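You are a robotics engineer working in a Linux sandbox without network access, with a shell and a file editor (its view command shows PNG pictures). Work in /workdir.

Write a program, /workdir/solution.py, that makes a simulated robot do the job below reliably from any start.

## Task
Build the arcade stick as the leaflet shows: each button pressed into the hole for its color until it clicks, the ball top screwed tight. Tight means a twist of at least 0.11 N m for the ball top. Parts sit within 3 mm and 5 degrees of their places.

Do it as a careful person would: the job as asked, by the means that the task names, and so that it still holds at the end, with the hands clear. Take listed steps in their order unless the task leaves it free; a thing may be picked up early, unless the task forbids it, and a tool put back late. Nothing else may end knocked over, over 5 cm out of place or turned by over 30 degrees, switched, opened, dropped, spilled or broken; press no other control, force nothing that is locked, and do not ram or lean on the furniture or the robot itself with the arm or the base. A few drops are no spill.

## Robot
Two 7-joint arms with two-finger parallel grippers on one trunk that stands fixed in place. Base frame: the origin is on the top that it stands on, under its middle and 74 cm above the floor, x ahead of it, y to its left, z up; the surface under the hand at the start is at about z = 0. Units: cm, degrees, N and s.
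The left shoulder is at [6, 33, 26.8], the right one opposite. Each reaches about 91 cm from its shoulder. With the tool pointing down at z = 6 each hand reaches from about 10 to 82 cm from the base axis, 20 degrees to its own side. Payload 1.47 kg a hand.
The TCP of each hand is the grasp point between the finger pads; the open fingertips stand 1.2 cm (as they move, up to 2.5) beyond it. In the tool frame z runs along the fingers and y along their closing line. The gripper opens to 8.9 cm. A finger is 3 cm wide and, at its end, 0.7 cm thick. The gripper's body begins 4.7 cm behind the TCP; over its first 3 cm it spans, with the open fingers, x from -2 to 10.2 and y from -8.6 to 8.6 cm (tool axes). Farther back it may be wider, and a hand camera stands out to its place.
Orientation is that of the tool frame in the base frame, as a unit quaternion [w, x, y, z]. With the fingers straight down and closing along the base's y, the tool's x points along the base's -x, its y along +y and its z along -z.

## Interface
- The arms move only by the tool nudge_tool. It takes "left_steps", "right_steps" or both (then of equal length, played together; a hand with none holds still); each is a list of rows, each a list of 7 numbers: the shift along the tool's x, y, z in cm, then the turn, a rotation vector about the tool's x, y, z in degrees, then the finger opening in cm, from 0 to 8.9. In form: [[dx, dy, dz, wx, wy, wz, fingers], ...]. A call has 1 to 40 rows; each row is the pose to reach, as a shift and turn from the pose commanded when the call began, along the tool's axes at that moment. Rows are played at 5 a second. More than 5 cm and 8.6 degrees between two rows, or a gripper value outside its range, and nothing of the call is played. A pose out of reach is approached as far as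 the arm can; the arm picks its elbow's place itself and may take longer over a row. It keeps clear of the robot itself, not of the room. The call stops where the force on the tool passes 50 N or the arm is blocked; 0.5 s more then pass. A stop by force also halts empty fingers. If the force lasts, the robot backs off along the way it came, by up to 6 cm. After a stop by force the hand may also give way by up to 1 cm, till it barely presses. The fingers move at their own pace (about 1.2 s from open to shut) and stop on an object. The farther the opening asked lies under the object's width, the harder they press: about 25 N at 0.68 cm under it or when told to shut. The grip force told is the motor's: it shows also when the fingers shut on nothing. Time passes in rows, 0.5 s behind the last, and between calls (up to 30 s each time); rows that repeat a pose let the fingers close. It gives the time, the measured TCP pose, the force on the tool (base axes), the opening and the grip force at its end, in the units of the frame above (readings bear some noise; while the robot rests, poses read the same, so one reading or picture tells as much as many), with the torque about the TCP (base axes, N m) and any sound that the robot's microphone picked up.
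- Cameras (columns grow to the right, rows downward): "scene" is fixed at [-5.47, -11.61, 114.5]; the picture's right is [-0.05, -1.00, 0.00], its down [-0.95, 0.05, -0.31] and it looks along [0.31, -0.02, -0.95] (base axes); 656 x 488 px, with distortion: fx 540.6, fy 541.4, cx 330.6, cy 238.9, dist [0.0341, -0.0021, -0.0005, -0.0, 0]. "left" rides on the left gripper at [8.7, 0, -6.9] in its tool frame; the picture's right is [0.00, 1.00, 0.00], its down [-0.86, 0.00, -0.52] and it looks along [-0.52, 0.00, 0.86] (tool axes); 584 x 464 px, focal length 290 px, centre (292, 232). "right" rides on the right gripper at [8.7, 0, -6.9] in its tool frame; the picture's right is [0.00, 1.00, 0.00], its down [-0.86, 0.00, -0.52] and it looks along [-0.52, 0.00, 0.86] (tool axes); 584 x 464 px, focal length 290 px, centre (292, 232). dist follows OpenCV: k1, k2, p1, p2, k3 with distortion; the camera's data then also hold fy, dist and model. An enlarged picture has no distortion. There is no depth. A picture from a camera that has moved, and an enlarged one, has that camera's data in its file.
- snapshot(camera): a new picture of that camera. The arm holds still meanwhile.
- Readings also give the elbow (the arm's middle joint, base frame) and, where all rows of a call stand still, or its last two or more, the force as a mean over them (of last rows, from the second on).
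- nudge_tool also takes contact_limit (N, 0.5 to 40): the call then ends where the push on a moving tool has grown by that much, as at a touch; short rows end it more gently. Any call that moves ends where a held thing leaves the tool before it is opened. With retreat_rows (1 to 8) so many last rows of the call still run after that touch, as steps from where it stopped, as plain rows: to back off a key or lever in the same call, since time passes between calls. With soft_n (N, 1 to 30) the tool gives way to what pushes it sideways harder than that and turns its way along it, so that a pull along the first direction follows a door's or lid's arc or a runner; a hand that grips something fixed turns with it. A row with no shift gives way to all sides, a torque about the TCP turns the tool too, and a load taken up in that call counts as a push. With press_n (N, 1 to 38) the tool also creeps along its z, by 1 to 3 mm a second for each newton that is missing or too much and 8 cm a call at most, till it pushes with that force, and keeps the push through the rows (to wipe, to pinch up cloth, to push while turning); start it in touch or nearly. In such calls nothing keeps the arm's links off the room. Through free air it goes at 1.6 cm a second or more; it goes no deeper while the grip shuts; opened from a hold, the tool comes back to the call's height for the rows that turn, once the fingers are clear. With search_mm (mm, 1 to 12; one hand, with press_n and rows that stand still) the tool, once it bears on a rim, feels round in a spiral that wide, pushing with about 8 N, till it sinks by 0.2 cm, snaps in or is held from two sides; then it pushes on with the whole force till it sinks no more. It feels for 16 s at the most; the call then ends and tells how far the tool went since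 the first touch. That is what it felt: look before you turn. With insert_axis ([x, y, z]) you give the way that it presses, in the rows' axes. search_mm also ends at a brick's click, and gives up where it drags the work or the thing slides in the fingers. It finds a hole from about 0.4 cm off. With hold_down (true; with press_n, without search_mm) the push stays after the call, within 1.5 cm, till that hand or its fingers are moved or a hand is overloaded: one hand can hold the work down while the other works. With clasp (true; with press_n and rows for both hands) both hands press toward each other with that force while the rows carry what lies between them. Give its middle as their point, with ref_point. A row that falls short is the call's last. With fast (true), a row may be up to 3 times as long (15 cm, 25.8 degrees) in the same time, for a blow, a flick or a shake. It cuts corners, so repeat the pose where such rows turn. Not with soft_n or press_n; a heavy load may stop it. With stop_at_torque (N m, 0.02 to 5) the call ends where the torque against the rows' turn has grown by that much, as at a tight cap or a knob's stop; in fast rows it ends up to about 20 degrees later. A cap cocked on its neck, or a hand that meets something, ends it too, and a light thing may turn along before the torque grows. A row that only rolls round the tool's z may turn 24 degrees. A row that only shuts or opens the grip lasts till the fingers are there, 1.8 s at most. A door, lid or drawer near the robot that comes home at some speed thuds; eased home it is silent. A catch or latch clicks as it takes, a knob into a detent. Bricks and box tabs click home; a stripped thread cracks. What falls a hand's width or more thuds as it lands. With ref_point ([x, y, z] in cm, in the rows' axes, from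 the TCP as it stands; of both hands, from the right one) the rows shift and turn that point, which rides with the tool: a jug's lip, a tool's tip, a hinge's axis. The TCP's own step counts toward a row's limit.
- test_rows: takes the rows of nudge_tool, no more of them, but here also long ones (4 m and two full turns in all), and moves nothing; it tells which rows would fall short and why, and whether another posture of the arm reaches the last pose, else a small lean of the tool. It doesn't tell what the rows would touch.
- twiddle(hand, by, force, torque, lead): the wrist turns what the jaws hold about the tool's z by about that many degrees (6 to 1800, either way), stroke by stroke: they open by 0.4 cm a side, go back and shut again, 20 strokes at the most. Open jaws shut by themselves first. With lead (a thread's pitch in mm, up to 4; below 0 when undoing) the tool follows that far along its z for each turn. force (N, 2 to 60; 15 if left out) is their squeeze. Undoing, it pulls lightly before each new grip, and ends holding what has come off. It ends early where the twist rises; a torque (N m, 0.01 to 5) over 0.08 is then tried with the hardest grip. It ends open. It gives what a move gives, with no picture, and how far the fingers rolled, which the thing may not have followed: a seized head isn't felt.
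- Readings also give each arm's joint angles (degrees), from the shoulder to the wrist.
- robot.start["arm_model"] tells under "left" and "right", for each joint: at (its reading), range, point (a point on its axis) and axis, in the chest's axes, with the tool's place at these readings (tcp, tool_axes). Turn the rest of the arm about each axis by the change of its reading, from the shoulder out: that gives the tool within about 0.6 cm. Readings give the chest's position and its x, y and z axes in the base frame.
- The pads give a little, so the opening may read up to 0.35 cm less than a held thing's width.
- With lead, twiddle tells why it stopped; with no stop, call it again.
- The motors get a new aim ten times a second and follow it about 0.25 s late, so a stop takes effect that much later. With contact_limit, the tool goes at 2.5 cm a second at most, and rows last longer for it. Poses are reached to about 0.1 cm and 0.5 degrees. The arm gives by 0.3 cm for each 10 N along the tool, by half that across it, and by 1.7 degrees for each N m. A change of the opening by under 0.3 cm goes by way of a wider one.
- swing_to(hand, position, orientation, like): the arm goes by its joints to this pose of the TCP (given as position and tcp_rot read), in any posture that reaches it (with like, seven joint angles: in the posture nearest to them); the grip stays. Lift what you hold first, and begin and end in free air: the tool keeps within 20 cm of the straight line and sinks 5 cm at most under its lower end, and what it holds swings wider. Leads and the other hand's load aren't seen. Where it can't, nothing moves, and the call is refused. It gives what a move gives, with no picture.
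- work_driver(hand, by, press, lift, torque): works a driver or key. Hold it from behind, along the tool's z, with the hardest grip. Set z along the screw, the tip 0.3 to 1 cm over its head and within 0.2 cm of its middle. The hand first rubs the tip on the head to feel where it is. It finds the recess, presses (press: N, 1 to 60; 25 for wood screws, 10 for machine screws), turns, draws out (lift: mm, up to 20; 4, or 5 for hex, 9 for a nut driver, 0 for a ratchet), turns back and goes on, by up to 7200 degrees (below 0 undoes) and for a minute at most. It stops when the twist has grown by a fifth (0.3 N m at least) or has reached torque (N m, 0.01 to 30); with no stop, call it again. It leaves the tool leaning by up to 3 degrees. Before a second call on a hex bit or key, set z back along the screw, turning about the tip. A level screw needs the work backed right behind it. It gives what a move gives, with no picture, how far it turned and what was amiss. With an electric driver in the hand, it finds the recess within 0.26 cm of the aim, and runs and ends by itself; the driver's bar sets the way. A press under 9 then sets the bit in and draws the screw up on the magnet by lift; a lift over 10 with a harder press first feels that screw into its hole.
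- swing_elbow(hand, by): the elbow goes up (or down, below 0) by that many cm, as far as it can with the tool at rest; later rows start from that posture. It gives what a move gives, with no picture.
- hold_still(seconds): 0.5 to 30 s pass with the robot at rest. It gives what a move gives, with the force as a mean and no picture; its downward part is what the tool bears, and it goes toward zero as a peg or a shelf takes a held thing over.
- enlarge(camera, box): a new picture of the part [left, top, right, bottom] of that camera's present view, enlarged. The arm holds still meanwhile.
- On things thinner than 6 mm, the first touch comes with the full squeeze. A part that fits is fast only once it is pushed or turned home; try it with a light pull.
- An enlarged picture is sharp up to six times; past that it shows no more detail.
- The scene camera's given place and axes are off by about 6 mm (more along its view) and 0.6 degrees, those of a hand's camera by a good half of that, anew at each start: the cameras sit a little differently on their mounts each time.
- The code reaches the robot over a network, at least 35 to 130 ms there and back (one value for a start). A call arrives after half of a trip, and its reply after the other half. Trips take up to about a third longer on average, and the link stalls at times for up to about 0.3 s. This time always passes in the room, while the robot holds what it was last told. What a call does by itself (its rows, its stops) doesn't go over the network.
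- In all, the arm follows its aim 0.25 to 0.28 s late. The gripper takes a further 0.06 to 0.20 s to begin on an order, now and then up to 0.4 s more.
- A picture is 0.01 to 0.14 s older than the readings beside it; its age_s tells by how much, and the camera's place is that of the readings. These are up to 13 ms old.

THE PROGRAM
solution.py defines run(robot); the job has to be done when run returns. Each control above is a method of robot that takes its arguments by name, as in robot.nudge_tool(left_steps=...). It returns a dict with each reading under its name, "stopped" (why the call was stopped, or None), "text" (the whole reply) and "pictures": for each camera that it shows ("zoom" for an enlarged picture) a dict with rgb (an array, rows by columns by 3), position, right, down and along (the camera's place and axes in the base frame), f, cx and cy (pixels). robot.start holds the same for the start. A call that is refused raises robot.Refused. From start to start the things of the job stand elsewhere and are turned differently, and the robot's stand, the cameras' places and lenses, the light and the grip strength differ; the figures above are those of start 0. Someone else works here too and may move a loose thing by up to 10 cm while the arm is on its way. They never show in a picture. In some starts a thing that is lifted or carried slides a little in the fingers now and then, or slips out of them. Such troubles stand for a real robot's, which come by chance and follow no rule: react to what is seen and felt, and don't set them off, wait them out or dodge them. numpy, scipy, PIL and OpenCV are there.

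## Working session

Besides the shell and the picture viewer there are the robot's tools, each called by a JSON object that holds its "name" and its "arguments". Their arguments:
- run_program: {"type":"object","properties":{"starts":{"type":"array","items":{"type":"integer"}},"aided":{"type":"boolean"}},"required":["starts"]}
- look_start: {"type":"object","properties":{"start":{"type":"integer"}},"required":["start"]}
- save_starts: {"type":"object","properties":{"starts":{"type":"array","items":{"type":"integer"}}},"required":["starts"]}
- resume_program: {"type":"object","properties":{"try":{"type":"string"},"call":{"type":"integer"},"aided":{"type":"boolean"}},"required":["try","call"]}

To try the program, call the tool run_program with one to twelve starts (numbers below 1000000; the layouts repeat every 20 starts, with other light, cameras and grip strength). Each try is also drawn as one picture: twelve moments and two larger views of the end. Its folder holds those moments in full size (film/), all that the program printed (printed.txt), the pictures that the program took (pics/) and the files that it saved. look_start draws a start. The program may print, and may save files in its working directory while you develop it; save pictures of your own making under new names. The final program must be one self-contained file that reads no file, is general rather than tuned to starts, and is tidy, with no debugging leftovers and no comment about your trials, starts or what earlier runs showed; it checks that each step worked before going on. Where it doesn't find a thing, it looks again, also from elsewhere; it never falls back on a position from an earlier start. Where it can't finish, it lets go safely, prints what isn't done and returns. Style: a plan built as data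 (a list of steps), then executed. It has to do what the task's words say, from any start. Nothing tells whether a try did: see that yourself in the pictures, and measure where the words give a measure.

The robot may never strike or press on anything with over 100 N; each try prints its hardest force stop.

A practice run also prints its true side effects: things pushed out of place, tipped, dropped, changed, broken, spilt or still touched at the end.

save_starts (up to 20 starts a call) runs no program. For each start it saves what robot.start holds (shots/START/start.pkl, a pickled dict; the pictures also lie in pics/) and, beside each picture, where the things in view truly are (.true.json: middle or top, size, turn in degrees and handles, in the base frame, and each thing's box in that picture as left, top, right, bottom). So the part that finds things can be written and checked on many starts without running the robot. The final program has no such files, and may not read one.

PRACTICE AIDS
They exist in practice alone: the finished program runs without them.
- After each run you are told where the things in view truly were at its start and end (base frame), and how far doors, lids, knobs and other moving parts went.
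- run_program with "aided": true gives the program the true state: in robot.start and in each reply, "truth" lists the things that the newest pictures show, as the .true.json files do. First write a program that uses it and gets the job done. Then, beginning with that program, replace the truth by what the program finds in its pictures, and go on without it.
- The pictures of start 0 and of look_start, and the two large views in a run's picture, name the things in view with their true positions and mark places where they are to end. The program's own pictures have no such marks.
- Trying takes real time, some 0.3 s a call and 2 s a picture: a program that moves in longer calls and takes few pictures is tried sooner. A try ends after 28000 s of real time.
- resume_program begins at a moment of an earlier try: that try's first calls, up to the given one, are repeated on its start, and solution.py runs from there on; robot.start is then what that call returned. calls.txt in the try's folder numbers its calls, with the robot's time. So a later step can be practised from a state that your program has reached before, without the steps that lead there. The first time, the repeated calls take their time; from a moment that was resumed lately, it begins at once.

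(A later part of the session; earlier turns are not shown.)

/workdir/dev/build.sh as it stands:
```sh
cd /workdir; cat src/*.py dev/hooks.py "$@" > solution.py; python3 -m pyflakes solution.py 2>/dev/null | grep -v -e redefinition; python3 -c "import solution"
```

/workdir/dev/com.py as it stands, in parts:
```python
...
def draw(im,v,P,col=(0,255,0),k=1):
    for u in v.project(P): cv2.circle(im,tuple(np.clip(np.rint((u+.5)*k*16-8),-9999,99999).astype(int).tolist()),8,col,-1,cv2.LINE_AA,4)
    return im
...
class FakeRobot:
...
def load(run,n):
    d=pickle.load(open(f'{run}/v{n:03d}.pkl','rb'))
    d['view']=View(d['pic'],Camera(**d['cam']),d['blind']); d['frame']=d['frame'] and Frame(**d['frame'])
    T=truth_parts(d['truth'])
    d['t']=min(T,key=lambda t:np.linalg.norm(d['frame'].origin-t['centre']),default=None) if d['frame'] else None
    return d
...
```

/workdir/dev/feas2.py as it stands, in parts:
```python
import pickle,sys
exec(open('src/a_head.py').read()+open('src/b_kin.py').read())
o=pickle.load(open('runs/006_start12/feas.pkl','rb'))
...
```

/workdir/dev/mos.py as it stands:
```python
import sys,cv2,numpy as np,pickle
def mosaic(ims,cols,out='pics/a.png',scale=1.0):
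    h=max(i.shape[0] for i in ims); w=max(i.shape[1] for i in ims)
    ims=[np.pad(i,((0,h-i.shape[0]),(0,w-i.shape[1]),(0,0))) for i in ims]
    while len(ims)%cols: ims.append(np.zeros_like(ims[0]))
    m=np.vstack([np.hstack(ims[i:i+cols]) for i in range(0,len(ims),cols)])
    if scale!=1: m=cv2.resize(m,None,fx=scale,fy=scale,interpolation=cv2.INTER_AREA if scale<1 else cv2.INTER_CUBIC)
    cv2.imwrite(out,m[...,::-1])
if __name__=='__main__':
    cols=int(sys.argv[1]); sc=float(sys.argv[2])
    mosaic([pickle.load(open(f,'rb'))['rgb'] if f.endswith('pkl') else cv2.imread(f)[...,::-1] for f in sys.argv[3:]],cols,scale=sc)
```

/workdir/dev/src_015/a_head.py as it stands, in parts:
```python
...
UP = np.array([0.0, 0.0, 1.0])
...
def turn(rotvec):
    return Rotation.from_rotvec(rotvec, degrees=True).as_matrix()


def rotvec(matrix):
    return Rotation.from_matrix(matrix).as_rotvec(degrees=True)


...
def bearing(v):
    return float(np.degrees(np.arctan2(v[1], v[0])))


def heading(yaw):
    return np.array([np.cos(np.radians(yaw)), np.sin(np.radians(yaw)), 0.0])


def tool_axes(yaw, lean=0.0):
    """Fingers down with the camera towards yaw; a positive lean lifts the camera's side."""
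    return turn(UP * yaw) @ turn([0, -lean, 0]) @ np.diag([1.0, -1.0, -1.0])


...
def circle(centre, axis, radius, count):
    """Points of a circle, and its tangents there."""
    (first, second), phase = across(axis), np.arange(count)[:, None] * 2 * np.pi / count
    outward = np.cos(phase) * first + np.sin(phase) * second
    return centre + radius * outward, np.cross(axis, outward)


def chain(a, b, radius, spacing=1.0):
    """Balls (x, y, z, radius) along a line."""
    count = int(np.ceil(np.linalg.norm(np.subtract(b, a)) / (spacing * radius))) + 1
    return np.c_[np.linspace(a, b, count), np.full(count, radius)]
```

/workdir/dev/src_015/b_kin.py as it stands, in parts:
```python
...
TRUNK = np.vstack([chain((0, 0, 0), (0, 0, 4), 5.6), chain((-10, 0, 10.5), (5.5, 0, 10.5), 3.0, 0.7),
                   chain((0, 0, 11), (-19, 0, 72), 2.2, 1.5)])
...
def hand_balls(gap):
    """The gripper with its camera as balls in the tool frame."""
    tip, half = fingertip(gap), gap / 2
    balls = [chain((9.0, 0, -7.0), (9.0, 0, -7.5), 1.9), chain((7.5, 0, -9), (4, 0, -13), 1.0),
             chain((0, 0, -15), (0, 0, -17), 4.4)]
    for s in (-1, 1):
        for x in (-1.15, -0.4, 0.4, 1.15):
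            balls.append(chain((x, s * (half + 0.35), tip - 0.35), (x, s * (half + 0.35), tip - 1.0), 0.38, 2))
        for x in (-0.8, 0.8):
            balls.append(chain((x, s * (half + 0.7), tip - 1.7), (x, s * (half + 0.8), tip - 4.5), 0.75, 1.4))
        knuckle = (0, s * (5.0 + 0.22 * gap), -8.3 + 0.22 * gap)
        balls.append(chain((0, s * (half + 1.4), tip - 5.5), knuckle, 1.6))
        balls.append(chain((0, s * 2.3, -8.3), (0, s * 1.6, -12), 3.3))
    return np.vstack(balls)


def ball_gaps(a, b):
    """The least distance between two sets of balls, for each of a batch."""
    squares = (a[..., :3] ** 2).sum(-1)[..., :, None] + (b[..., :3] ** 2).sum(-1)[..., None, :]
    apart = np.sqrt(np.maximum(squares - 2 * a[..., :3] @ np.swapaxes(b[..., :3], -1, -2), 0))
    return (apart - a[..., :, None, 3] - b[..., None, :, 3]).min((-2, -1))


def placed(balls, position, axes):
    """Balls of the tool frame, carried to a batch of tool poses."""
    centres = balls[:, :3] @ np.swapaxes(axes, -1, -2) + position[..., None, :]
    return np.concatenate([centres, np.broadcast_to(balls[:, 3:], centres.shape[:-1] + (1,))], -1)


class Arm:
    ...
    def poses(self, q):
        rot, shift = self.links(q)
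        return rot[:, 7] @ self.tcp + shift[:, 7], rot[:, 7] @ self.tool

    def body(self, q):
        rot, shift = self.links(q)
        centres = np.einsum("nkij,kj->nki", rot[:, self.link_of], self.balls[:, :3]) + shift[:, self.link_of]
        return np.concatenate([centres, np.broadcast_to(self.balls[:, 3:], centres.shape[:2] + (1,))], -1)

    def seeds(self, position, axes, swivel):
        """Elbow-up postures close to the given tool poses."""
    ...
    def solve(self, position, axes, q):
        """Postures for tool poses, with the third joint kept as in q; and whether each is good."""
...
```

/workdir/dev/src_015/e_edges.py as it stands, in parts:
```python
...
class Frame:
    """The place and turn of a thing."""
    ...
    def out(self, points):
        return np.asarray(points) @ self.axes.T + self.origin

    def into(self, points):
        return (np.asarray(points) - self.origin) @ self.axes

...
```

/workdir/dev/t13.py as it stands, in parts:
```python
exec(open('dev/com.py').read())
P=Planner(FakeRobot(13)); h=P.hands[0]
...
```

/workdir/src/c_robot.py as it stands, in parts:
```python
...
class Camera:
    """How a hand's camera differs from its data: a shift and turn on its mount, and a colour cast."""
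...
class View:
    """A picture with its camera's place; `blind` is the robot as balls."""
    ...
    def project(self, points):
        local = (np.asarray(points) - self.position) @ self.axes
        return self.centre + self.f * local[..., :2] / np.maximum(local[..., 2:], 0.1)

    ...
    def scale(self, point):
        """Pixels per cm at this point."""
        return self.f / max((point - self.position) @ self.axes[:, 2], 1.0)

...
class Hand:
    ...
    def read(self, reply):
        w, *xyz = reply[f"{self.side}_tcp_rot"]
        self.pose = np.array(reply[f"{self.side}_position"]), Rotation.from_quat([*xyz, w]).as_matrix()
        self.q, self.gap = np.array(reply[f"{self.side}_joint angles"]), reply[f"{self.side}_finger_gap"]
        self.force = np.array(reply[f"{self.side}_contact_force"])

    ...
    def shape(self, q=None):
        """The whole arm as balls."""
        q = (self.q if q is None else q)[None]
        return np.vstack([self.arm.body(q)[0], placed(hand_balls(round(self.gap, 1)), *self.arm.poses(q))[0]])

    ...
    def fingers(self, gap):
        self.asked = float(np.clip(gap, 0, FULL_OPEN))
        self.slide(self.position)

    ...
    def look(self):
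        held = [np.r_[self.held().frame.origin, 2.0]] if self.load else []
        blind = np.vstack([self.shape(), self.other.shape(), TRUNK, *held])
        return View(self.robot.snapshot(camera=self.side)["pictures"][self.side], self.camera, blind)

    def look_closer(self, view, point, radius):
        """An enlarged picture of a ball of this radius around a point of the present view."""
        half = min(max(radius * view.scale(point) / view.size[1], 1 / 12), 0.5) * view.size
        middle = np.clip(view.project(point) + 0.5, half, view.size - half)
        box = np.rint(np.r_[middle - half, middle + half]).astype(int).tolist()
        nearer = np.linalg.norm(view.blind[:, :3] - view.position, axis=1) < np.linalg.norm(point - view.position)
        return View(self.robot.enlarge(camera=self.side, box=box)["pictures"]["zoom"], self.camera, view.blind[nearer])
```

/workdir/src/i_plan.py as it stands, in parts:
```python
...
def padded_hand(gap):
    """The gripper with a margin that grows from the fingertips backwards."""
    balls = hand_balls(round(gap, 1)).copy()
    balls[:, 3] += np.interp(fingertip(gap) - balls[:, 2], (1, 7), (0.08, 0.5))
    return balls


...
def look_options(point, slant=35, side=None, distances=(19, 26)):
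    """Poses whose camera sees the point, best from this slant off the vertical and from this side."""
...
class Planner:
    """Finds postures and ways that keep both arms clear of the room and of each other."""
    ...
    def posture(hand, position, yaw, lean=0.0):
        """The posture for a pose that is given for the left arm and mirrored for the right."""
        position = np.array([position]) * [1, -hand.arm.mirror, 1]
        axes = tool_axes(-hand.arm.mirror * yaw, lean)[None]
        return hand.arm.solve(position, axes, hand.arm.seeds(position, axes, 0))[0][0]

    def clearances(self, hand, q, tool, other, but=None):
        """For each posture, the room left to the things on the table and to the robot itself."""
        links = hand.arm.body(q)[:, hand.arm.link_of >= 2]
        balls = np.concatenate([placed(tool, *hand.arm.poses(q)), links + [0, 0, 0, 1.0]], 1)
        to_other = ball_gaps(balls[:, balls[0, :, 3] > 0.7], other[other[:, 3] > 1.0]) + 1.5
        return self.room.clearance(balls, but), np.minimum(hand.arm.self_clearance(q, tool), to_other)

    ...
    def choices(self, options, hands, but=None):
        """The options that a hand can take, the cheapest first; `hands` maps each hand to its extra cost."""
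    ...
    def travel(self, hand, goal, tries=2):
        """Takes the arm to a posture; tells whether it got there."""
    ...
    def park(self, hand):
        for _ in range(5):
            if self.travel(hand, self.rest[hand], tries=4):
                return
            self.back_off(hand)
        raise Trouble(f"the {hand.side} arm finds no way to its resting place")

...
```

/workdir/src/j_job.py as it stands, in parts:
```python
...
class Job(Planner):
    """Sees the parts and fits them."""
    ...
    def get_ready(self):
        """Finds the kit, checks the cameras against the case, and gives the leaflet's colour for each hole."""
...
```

```bash
cd /workdir && cat > dev/exp_self.py <<'E'


def _run(robot):
    job = Job(robot)
    job.get_ready()
    L, R = job.hands
    job.park(L)
    job.travel(R, job.posture(R, [30, 12, 24], 0))
    R.fingers(3.4)
    shots = []
    for eye, target in (((30, 22, 38), (30, -12, 36)), ((8, 16, 44), (30, -12, 38))):
        best = None
        for o in job.choices(look_options(np.array(target, float), slant=80, distances=(28, 32), side=bearing(np.subtract(eye, target))), {L: 0}):
            if job.clearances(L, o.q[None], padded_hand(8.9), R.shape())[1][0] > 4 and job.travel(L, o.q):
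                v = L.look(); shots.append((v.picture, v.camera.__dict__, R.pose, R.q))
                c = L.look_closer(v, np.array(target, float), 14); shots.append((c.picture, c.camera.__dict__, R.pose, R.q))
                break
    pickle.dump(shots, open('shots.pkl', 'wb'))
    job.park(L); job.park(R)
    rng, data = np.random.default_rng(0), []
    for hand in (R, L):
        job.park(hand.other)
        job.travel(hand, job.posture(hand, [30, 30 if hand is R else -15, 30], 0 if hand is R else -60))
        hand.fingers(4.2)
        n = 0
        while n < 500:
            centre = np.array([6, -33, 0]) if n % 4 else np.zeros(3)
            position = centre + rng.uniform(8.5, 13) * heading(rng.uniform(-80, 110)) + UP * rng.choice([3.5, 3.5, 8])
            axes = turn(heading(rng.uniform(0, 360)) * rng.uniform(0, 25)) @ tool_axes(rng.uniform(0, 360), rng.uniform(-45, 45))
            sw = np.array([0, -25, 25])
            P3, A3 = np.tile(position, (3, 1)), np.tile(axes, (3, 1, 1))
            q, good = hand.arm.solve(P3, A3, hand.arm.seeds(P3, A3, sw))
            own = job.clearances(hand, q, padded_hand(4.2), hand.other.shape())[1]
            if not good[0] or not 0.3 < own[0] < 6 or placed(hand_balls(4.2), position, axes)[:, 2].min() < 0.6: continue
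            n += 1
            shift, twist = (position - hand.position) @ hand.axes, rotvec(hand.axes.T @ axes)
            try: text = robot.r.test_rows(**{f"{hand.side}_steps": [[*shift.tolist(), *twist.tolist(), 4.2]]})["text"]
            except robot.Refused as e: text = 'REFUSED ' + str(e)
            data.append(dict(side=hand.side, position=position, axes=axes, q=q, good=good, own=own, text=text, other=hand.other.q, now=hand.q))
        pickle.dump(data, open('self.pkl', 'wb'))
E
sh dev/build.sh dev/exp_self.py && python -c "import solution"
```

```text
(no output)
```

{"name": "run_program", "arguments": {"starts": [67], "aided": true}}

```text
start 67: the program ran to its end; ended at 263 s after 1063 calls; force stops 0; side effects: none; picture: runs/017_start67/film.png
truly, at the start (base frame, cm): arcade stick case middle [31.5, -20.0, 4.7], turned -90.0 degrees; dust washer middle [31.5, 1.5, 1.9], turned -90.0 degrees; shaft cover middle [45.0, -1.6, 1.3], turned 79.0 degrees; ball top middle [18.4, 4.9, 1.7], turned -142.0 degrees; big teal button middle [16.4, -30.2, 1.4], turned 146.0 degrees; big orange button middle [12.2, -49.2, 1.4], turned 68.0 degrees; big yellow button middle [35.8, -57.2, 2.3], turned -14.0 degrees; big purple button middle [43.4, -44.6, 1.4], turned -103.0 degrees; big yellow button middle [16.4, -17.4, 1.4], turned -119.0 degrees; big purple button middle [45.4, -55.7, 1.4], turned 76.0 degrees; big teal button middle [34.4, -64.5, 1.4], turned 130.0 degrees; big orange button middle [18.6, -62.9, 1.4], turned -161.0 degrees; small white button middle [44.4, 6.9, 1.4], turned 34.0 degrees; small red button middle [44.8, -6.4, 1.4], turned -170.0 degrees; small green button middle [11.4, 10.4, 1.4], turned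 -102.0 degrees; small white button middle [16.1, 20.2, 1.4], turned 50.0 degrees
truly, at the end (base frame, cm): arcade stick case middle [31.5, -20.0, 4.7], turned -90.0 degrees; dust washer middle [31.5, 1.5, 1.9], turned -90.0 degrees; shaft cover middle [45.0, -1.6, 1.3], turned 79.0 degrees; ball top middle [18.4, 4.9, 1.7], turned -142.0 degrees; big teal button middle [16.4, -30.2, 1.4], turned 146.0 degrees; big orange button middle [12.2, -49.2, 1.4], turned 68.0 degrees; big yellow button middle [35.8, -57.2, 2.3], turned -14.0 degrees; big purple button middle [43.4, -44.6, 1.4], turned -103.0 degrees; big yellow button middle [16.4, -17.4, 1.4], turned -119.0 degrees; big purple button middle [45.4, -55.7, 1.4], turned 76.0 degrees; big teal button middle [34.4, -64.5, 1.4], turned 130.0 degrees; big orange button middle [18.6, -62.9, 1.4], turned -161.0 degrees; small white button middle [44.4, 6.9, 1.4], turned 34.0 degrees; small red button middle [44.8, -6.4, 1.4], turned -170.0 degrees; small green button middle [11.4, 10.4, 1.4], turned -102.0 degrees; small white button middle [16.1, 20.2, 1.4], turned 50.0 degrees
```

```bash
cd /workdir && cat runs/017_start67/log.txt | cut -c1-200 | tail -5; cat > dev/t14.py <<'E'
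exec(open('dev/com.py').read())
import re,collections
D=pickle.load(open('runs/017_start67/self.pkl','rb'))
c=collections.Counter(re.sub(r'[-\d.]+','#',d['text'])[:260] for d in D)
for k,v in c.most_common(14): print(v,k)
S=pickle.load(open('runs/017_start67/shots.pkl','rb')); ims=[]
for p,cam,pose,q in S:
    v=View(p,Camera(**cam),np.zeros((0,4))); im=p['rgb'].copy()
    P=Planner(FakeRobot(7)); h=P.hands[1]; h.gap=3.4
    B=np.vstack([h.arm.body(q[None])[0][h.arm.link_of>=5],placed(hand_balls(3.4),*pose)])
    for b in B[B[:,3]>0.9]:
        u=v.project(b[:3]); cv2.circle(im,tuple(np.rint(u).astype(int).tolist()),int(b[3]*v.scale(b[:3])),(0,255,0),1)
    ims.append(im); print(v.position,pose[0],pose[1][:,0])
mosaic(ims,2,scale=1.1)
E
python dev/t14.py
```

```text
80/42 ready [ 31.45 -19.99   0.  ] 11 [-0.    0.31 -0.1  -0.36  0.2  -0.36] [ 0.17 -0.24 -0.36  0.11  0.22  0.41] 
197/63 END real 862 cpu 51 
371 every row is in reach
134 right hand would fall short: row # (row #: the arm would meet the robot's body; short by # cm and # degrees; no clear posture reaches the last pose from here)
118 left hand would fall short: row # (row #: the arm would meet the other arm; short by # cm and # degrees; no clear posture reaches the last pose from here)
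89 left hand would fall short: row # (row #: the arm would meet the other arm; short by # cm and # degrees; no clear posture reaches the last pose from here; it does with the tool turned by [#, #, #] degrees about the base axes)
75 right hand would fall short: row # (row #: the arm would meet the robot's body; short by # cm and # degrees; another posture of the arm reaches the last pose)
62 left hand would fall short: row # (row #: the arm would meet the other arm; short by # cm and # degrees; another posture of the arm reaches the last pose)
53 left hand would fall short: row # (row #: the arm would meet the robot's body; short by # cm and # degrees; no clear posture reaches the last pose from here)
51 right hand would fall short: row # (row #: the arm would meet the robot's body; short by # cm and # degrees; no clear posture reaches the last pose from here; it does with the tool turned by [#, #, #] degrees about the base axes)
20 left hand would fall short: row # (row #: the arm would meet the robot's body; short by # cm and # degrees; no clear posture reaches the last pose from here; it does with the tool turned by [#, #, #] degrees about the base axes)
17 left hand would fall short: row # (row #: the arm would meet the robot's body; short by # cm and # degrees; another posture of the arm reaches the last pose)
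4 right hand would fall short: row # (row #: joint #, # at its end (# is at the shoulder); short by # cm and # degrees; another posture of the arm reaches the last pose)
2 right hand would fall short: row # (row #: the arm would meet the other arm; short by # cm and # degrees; another posture of the arm reaches the last pose)
2 right hand would fall short: row # (row #: the arm would meet the other arm; short by # cm and # degrees; no clear posture reaches the last pose from here; it does with the tool turned by [#, #, #] degrees about the base axes)
1 right hand would fall short: row # (row #: joint # at its end (# is at the shoulder); short by # cm and # degrees; another posture of the arm reaches the last pose)
[29.96 15.   43.99] [ 29.99 -11.99  24.02] [1. 0. 0.]
[29.96 15.   44.  ] [ 29.99 -11.99  24.02] [1. 0. 0.]
[23.02 14.01 46.01] [ 29.98 -11.98  24.02] [1. 0. 0.]
[23.03 14.01 46.01] [ 29.98 -11.98  24.02] [1. 0. 0.]
```

View /workdir/pics/a.png

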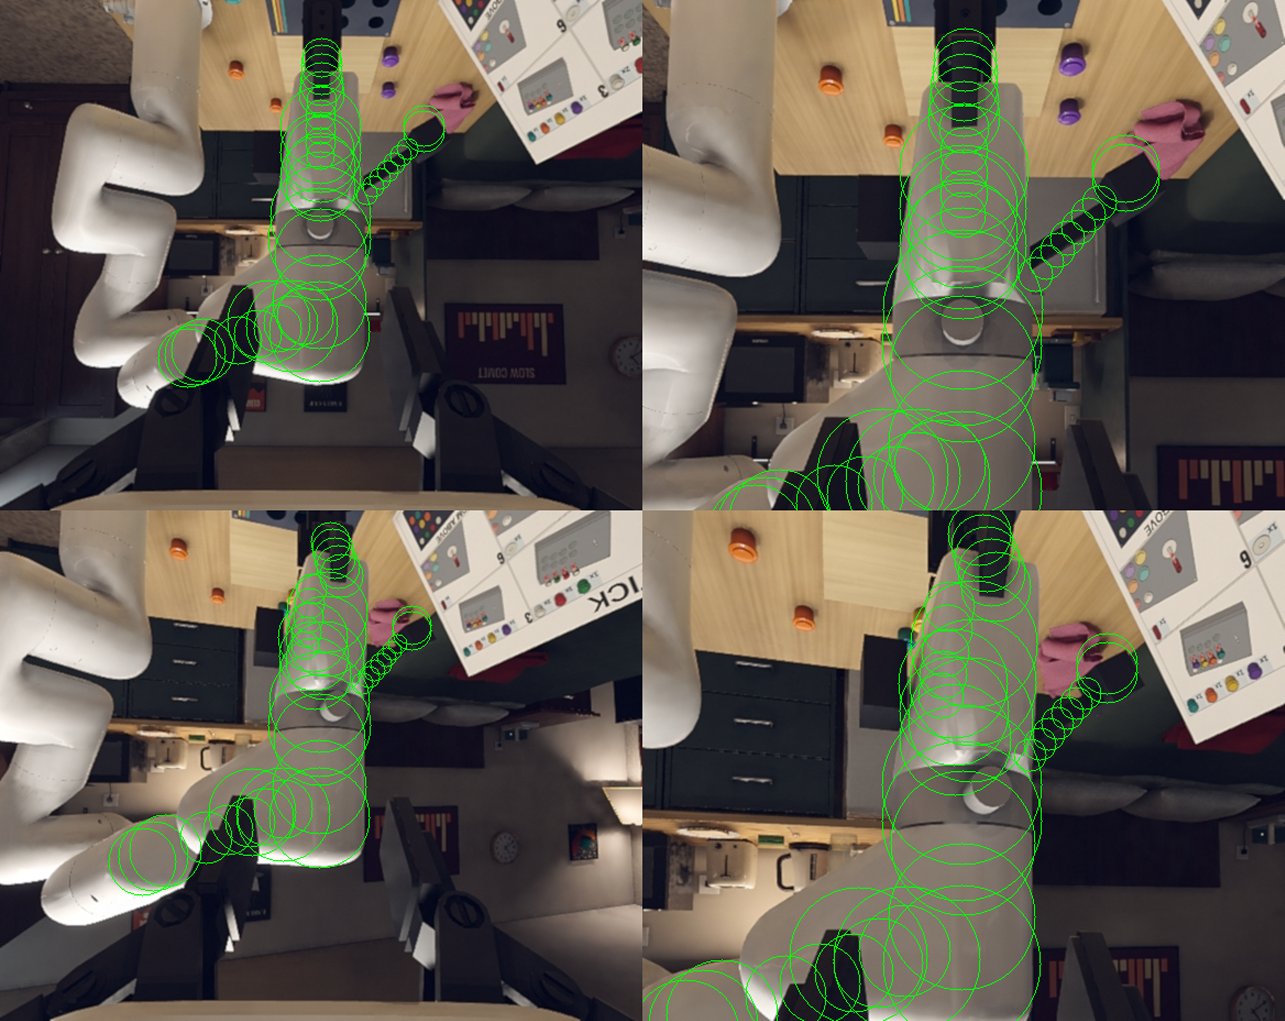

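```bash
cd /workdir && cat > dev/t14.py <<'E'
exec(open('dev/com.py').read())
S=pickle.load(open('runs/017_start67/shots.pkl','rb')); ims=[]
for p,cam,pose,q in S[1::2]:
    v=View(p,Camera(**cam),np.zeros((0,4))); im=(255*(p['rgb']/255.)**0.6).astype(np.uint8); F=Frame(*pose)
    k=3; im=cv2.resize(im,None,fx=k,fy=k,interpolation=cv2.INTER_CUBIC)
    for x in range(-7,-1):
        for z in range(-15,-5):
            draw(im,v,F.out([[x,0,z]]),(255,0,0) if (x==-5 or z==-10) else (0,255,0),k)
    u=np.rint(v.project(F.out([-3,0,-11]))*k).astype(int); ims.append(im[max(u[1]-330,0):u[1]+330,u[0]-330:u[0]+330][:620])
    print(F.into(v.position))
mosaic(ims,2,scale=1)
E
python dev/t14.py
```

```text
[  0.01 -26.99 -19.98]
[ -6.91 -25.99 -22.01]
```

View /workdir/pics/a.png

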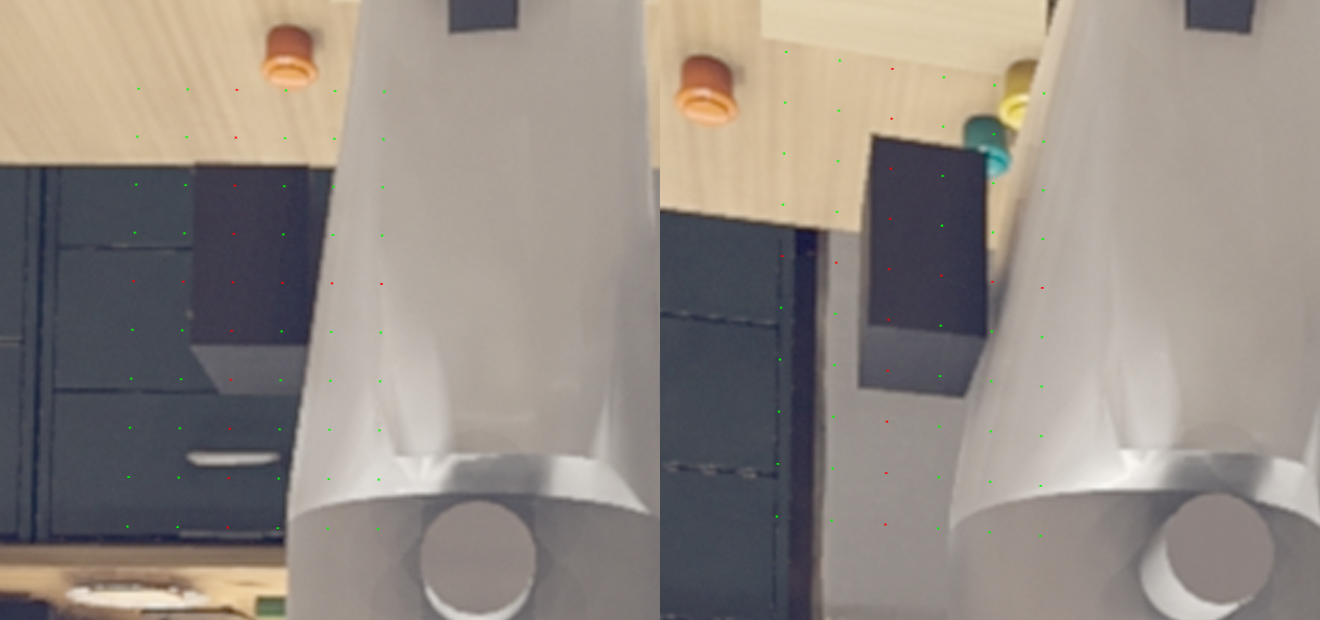

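```bash
cd /workdir && python - <<'E'
p='src/b_kin.py'; s=open(p).read()
a='''        balls.append(chain((0, s * 2.3, -8.3), (0, s * 1.6, -12), 3.3))
'''
assert s.count(a)==1
s=s.replace(a,a+'''        balls.append(chain((-4.4, s * 0.75, -9.2), (-4.4, s * 0.75, -11.0), 1.5, 2))
''')
open(p,'w').write(s)
E
cat > dev/t15.py <<'E'
exec(open('dev/com.py').read())
import re,collections
D=pickle.load(open('runs/017_start67/self.pkl','rb'))
P=Planner(FakeRobot(7)); H={h.side:h for h in P.hands}
hb=hand_balls(4.2)
def part_of(b):
    x,y,z,r=b
    return 'cam' if x>8.5 else 'stalk' if x>3 else 'box' if x<-4 else 'flange' if z<-14 else 'body' if r>3 else 'knuckle' if r>1.5 else 'finger'
names=[part_of(b) for b in hb]
rows=[]
for d in D:
    h=H[d['side']]; o=h.other; o.gap=4.9
    res=[]
    for q,g in zip(d['q'],d['good']):
        if not g: continue
        body=h.arm.body(q[None])[0]; G=placed(hb,*h.arm.poses(q[None]))[0]; ob=o.arm.body(d['other'][None])[0]
        A=np.vstack([G,body[h.arm.link_of>=3]]); an=names+[f'L{k}' for k in h.arm.link_of[h.arm.link_of>=3]]
        B=np.vstack([body[h.arm.link_of<=2],ob,TRUNK]); bn=[f'own{k}' for k in h.arm.link_of[h.arm.link_of<=2]]+[f'oth{k}' for k in o.arm.link_of]+['trunk']*len(TRUNK)
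        M=np.linalg.norm(A[:,None,:3]-B[:,:3],axis=-1)-A[:,None,3]-B[:,3]
        M[np.ix_([n in('L3','L4') for n in an],[n.startswith('own') for n in bn])]=99
        i,j=np.unravel_index(M.argmin(),M.shape); res.append((M.min(),an[i],bn[j],B[j,2]))
    t=d['text']; k=2 if 'every row' in t else 1 if 'another posture' in t else 0
    m=re.search(r'short by ([\d.]+) cm',t)
    rows.append((k,res[0],max(res),float(m.group(1)) if m else 0))
by=collections.defaultdict(list)
for k,r0,rb,sh in rows: by[(rb[1],rb[2])].append((rb[0],k))
for key,v in sorted(by.items(),key=lambda kv:(kv[0][1],kv[0][0])):
    if len(v)<5: continue
    v=np.array(v); ok=v[v[:,1]>0,0]; no=v[v[:,1]==0,0]
    print(key,len(v),'ok',np.percentile(ok,[0,10,30]) if len(ok) else None,len(ok),'no',np.percentile(no,[50,70,90,100]) if len(no) else None,len(no))
E
python dev/t15.py
```

```text
('box', 'oth0') 9 ok [2.6  2.79 3.16] 4 no [0.41 1.   1.64 1.96] 5
('cam', 'oth0') 38 ok [1.11 1.44 2.11] 13 no [0.22 0.59 1.15 1.91] 25
('finger', 'oth0') 90 ok [1.88 2.81 3.11] 31 no [1.78 2.28 3.07 3.59] 59
('knuckle', 'oth0') 101 ok [2.03 2.24 3.04] 9 no [0.69 1.28 2.5  3.94] 92
('L6', 'oth1') 5 ok [2.4 2.4 2.4] 1 no [1.02 1.16 1.58 1.8 ] 4
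('cam', 'oth1') 21 ok [0.68 0.74 1.76] 10 no [0.33 0.69 0.96 1.12] 11
('knuckle', 'oth1') 7 ok [1.79 1.79 1.79] 1 no [0.32 0.37 0.63 0.89] 6
('L6', 'oth2') 73 ok [0.71 1.96 2.34] 24 no [0.71 1.26 2.15 2.76] 49
('box', 'oth2') 5 ok [2.33 2.48 2.78] 3 no [2.39 2.44 2.48 2.51] 2
('cam', 'oth2') 7 ok [1.93 1.97 2.04] 2 no [1.28 1.29 1.54 1.71] 5
('flange', 'oth2') 26 ok [1.76 1.84 2.5 ] 9 no [0.15 0.71 1.04 1.16] 17
('cam', 'own0') 27 ok [2.01 2.42 2.58] 15 no [1.25 1.66 2.4  2.66] 12
('finger', 'own0') 270 ok [2.12 2.98 3.74] 139 no [1.78 2.23 2.89 3.78] 131
('knuckle', 'own0') 42 ok [2.55 2.62 3.08] 10 no [2.25 2.52 3.26 3.72] 32
('cam', 'own1') 19 ok [0.97 1.59 2.38] 15 no [1.87 2.25 2.35 2.4 ] 4
('L6', 'trunk') 18 ok [0.94 1.05 1.52] 15 no [0.83 1.1  1.37 1.5 ] 3
('body', 'trunk') 7 ok [0.96 1.05 1.27] 7 no None 0
('box', 'trunk') 28 ok [-0.77  0.29  0.91] 28 no None 0
('cam', 'trunk') 19 ok [0.85 1.02 1.34] 19 no None 0
('finger', 'trunk') 102 ok [0.27 0.72 1.23] 99 no [1.1  1.44 1.79 1.96] 3
('knuckle', 'trunk') 60 ok [0.79 0.91 1.33] 60 no None 0
```

```bash
cd /workdir && cat > dev/t16.py <<'E'
exec(open('dev/com.py').read())
from scipy.optimize import minimize
D=pickle.load(open('runs/017_start67/self.pkl','rb'))
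P=Planner(FakeRobot(7)); H={h.side:h for h in P.hands}
hb=hand_balls(4.2); c=np.array([6,-33.]); print(H['right'].arm.shoulder); c=H['right'].arm.shoulder[:2]
G=[];Y=[]
for d in D:
    if np.linalg.norm(d['position'][:2]-c)>14: continue
    h=H[d['side']]; o=h.other
    best=-9
    for q,g in zip(d['q'],d['good']):
        if not g: continue
        body=h.arm.body(q[None])[0]; g_=placed(hb,*h.arm.poses(q[None]))[0]; ob=o.arm.body(d['other'][None])[0]
        A=np.vstack([g_,body[h.arm.link_of>=5]])
        best=max(best,ball_gaps(A,np.vstack([body[(h.arm.link_of<=2)&(h.arm.link_of>0)],ob[o.arm.link_of>0]])))
    if best<2.8: continue
    g=placed(hb,d['position'],d['axes']); G.append(g); Y.append('no clear' not in d['text'])
G=np.array(G);Y=np.array(Y); print(len(Y),Y.mean())
rad=np.linalg.norm(G[...,:2]-c,axis=-1); az=np.degrees(np.arctan2(G[...,1]-c[1],G[...,0]-c[0]))
zs=[0,3,6,10,15,20]
fin=hb[:,3]<0.5; mid=(hb[:,3]>0.5)&(hb[:,3]<0.8); kn=np.isclose(hb[:,3],1.6); cam=hb[:,0]>8
def cl(p): return (rad-G[...,3]-np.interp(G[...,2],zs,p[:6])-p[6]*mid-p[7]*kn-p[8]*cam).min(1)
def loss(p): return np.logaddexp(0,-(2*Y-1)*cl(p)/0.15).mean()+0.002*np.sum(np.diff(p[:6],2)**2)+0.002*np.sum(p[6:]**2)
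p=minimize(loss,[8,7.5,7,7,7,7,0,0,0],method='Powell').x; print(p,loss(p),((cl(p)>0)==Y).mean())
m=cl(p); print(np.sort(m[Y])[:12],np.sort(m[~Y])[-12:])
k=(rad-G[...,3]-np.interp(G[...,2],zs,p[:6])).argmin(1); A=az[np.arange(len(Y)),k]
for a,mm,y,kk in sorted(zip(A,m,Y,k)):
    if (mm>0)!=y: print(round(a),round(mm,2),y,hb[kk])
E
python dev/t16.py
```

```text
[  6.   -33.01  26.81]
516 0.5135658914728682
[ 6.15  7.6   8.26  7.29  6.1   4.9   0.06  0.16 -0.31] 0.2878824827323464 0.8856589147286822
[-0.93 -0.65 -0.64 -0.5  -0.45 -0.43 -0.4  -0.39 -0.37 -0.36 -0.34 -0.33] [0.32 0.33 0.33 0.35 0.36 0.37 0.39 0.4  0.42 0.45 0.49 2.07]
-90 -0.64 True [ 0.    4.71 -5.25  1.6 ]
-88 -0.4 True [ 0.    3.5  -3.13  1.6 ]
-82 -0.24 True [ 1.15 -2.45  2.02  0.38]
-76 -0.43 True [-0.8  -2.8   0.67  0.75]
-69 -0.2 True [-1.15  2.45  2.02  0.38]
-62 -0.34 True [-1.15  2.45  2.02  0.38]
-58 -0.1 True [ 1.15 -2.45  2.02  0.38]
-55 -0.24 True [ 0.   -3.5  -3.13  1.6 ]
-54 -0.12 True [ 0.    3.5  -3.13  1.6 ]
-46 -0.19 True [-1.15 -2.45  2.02  0.38]
-32 0.21 False [ 0.   -3.5  -3.13  1.6 ]
-28 0.19 False [0.8  2.8  0.67 0.75]
-23 0.4 False [-1.15  2.45  2.02  0.38]
-22 0.32 False [ 0.    3.5  -3.13  1.6 ]
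-19 0.28 False [ 0.    3.5  -3.13  1.6 ]
-16 0.04 False [ 0.    4.11 -4.19  1.6 ]
-14 0.04 False [-0.8   2.8   0.67  0.75]
-14 0.27 False [-1.15  2.45  2.02  0.38]
-10 0.49 False [-1.15 -2.45  2.02  0.38]
-10 0.35 False [1.15 2.45 2.02 0.38]
-1 0.2 False [-1.15  2.45  2.02  0.38]
-1 0.37 False [ 0.8  -2.8   0.67  0.75]
0 0.18 False [-1.15 -2.45  2.02  0.38]
3 0.33 False [-1.15 -2.45  2.02  0.38]
4 0.45 False [-1.15  2.45  2.02  0.38]
6 0.13 False [1.15 2.45 2.02 0.38]
11 0.18 False [0.8  2.8  0.67 0.75]
12 0.12 False [ 0.   -3.5  -3.13  1.6 ]
13 0.42 False [ 0.8  -2.8   0.67  0.75]
17 0.39 False [1.15 2.45 2.02 0.38]
21 0.36 False [ 1.15 -2.45  2.02  0.38]
25 0.02 False [0.8  2.8  0.67 0.75]
32 0.04 False [-0.8  -2.8   0.67  0.75]
47 0.07 False [1.15 2.45 2.02 0.38]
54 0.05 False [ 0.    4.11 -4.19  1.6 ]
60 -0.32 True [-1.15 -2.45  2.02  0.38]
61 -0.26 True [0.8  2.8  0.67 0.75]
61 -0.18 True [-1.15  2.45  2.02  0.38]
70 -0.14 True [-1.15  2.45  2.02  0.38]
75 -0.28 True [-1.15  2.45  2.02  0.38]
76 -0.18 True [-1.15  2.45  2.02  0.38]
76 -0.15 True [ 0.8  -2.8   0.67  0.75]
81 -0.15 True [-1.15  2.45  2.02  0.38]
81 -0.37 True [-1.15  2.45  2.02  0.38]
83 -0.65 True [-1.15  2.45  2.02  0.38]
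85 -0.33 True [ 0.8  -2.8   0.67  0.75]
86 0.33 False [0.8  2.8  0.67 0.75]
86 -0.02 True [-0.8  -2.8   0.67  0.75]
88 -0.5 True [ 0.    5.92 -7.38  1.6 ]
91 2.07 False [-1.15 -2.45  2.02  0.38]
94 -0.36 True [-1.15 -2.45  2.02  0.38]
95 -0.39 True [ 1.15 -2.45  2.02  0.38]
96 -0.01 True [ 0.    4.71 -5.25  1.6 ]
98 -0.45 True [-1.15 -2.45  2.02  0.38]
102 -0.93 True [-0.8  -2.8   0.67  0.75]
109 -0.28 True [ 1.15 -2.45  2.02  0.38]
110 -0.13 True [ 0.8  -2.8   0.67  0.75]
110 0.06 False [ 0.   -3.5  -3.13  1.6 ]
110 -0.26 True [0.8  2.8  0.67 0.75]
```

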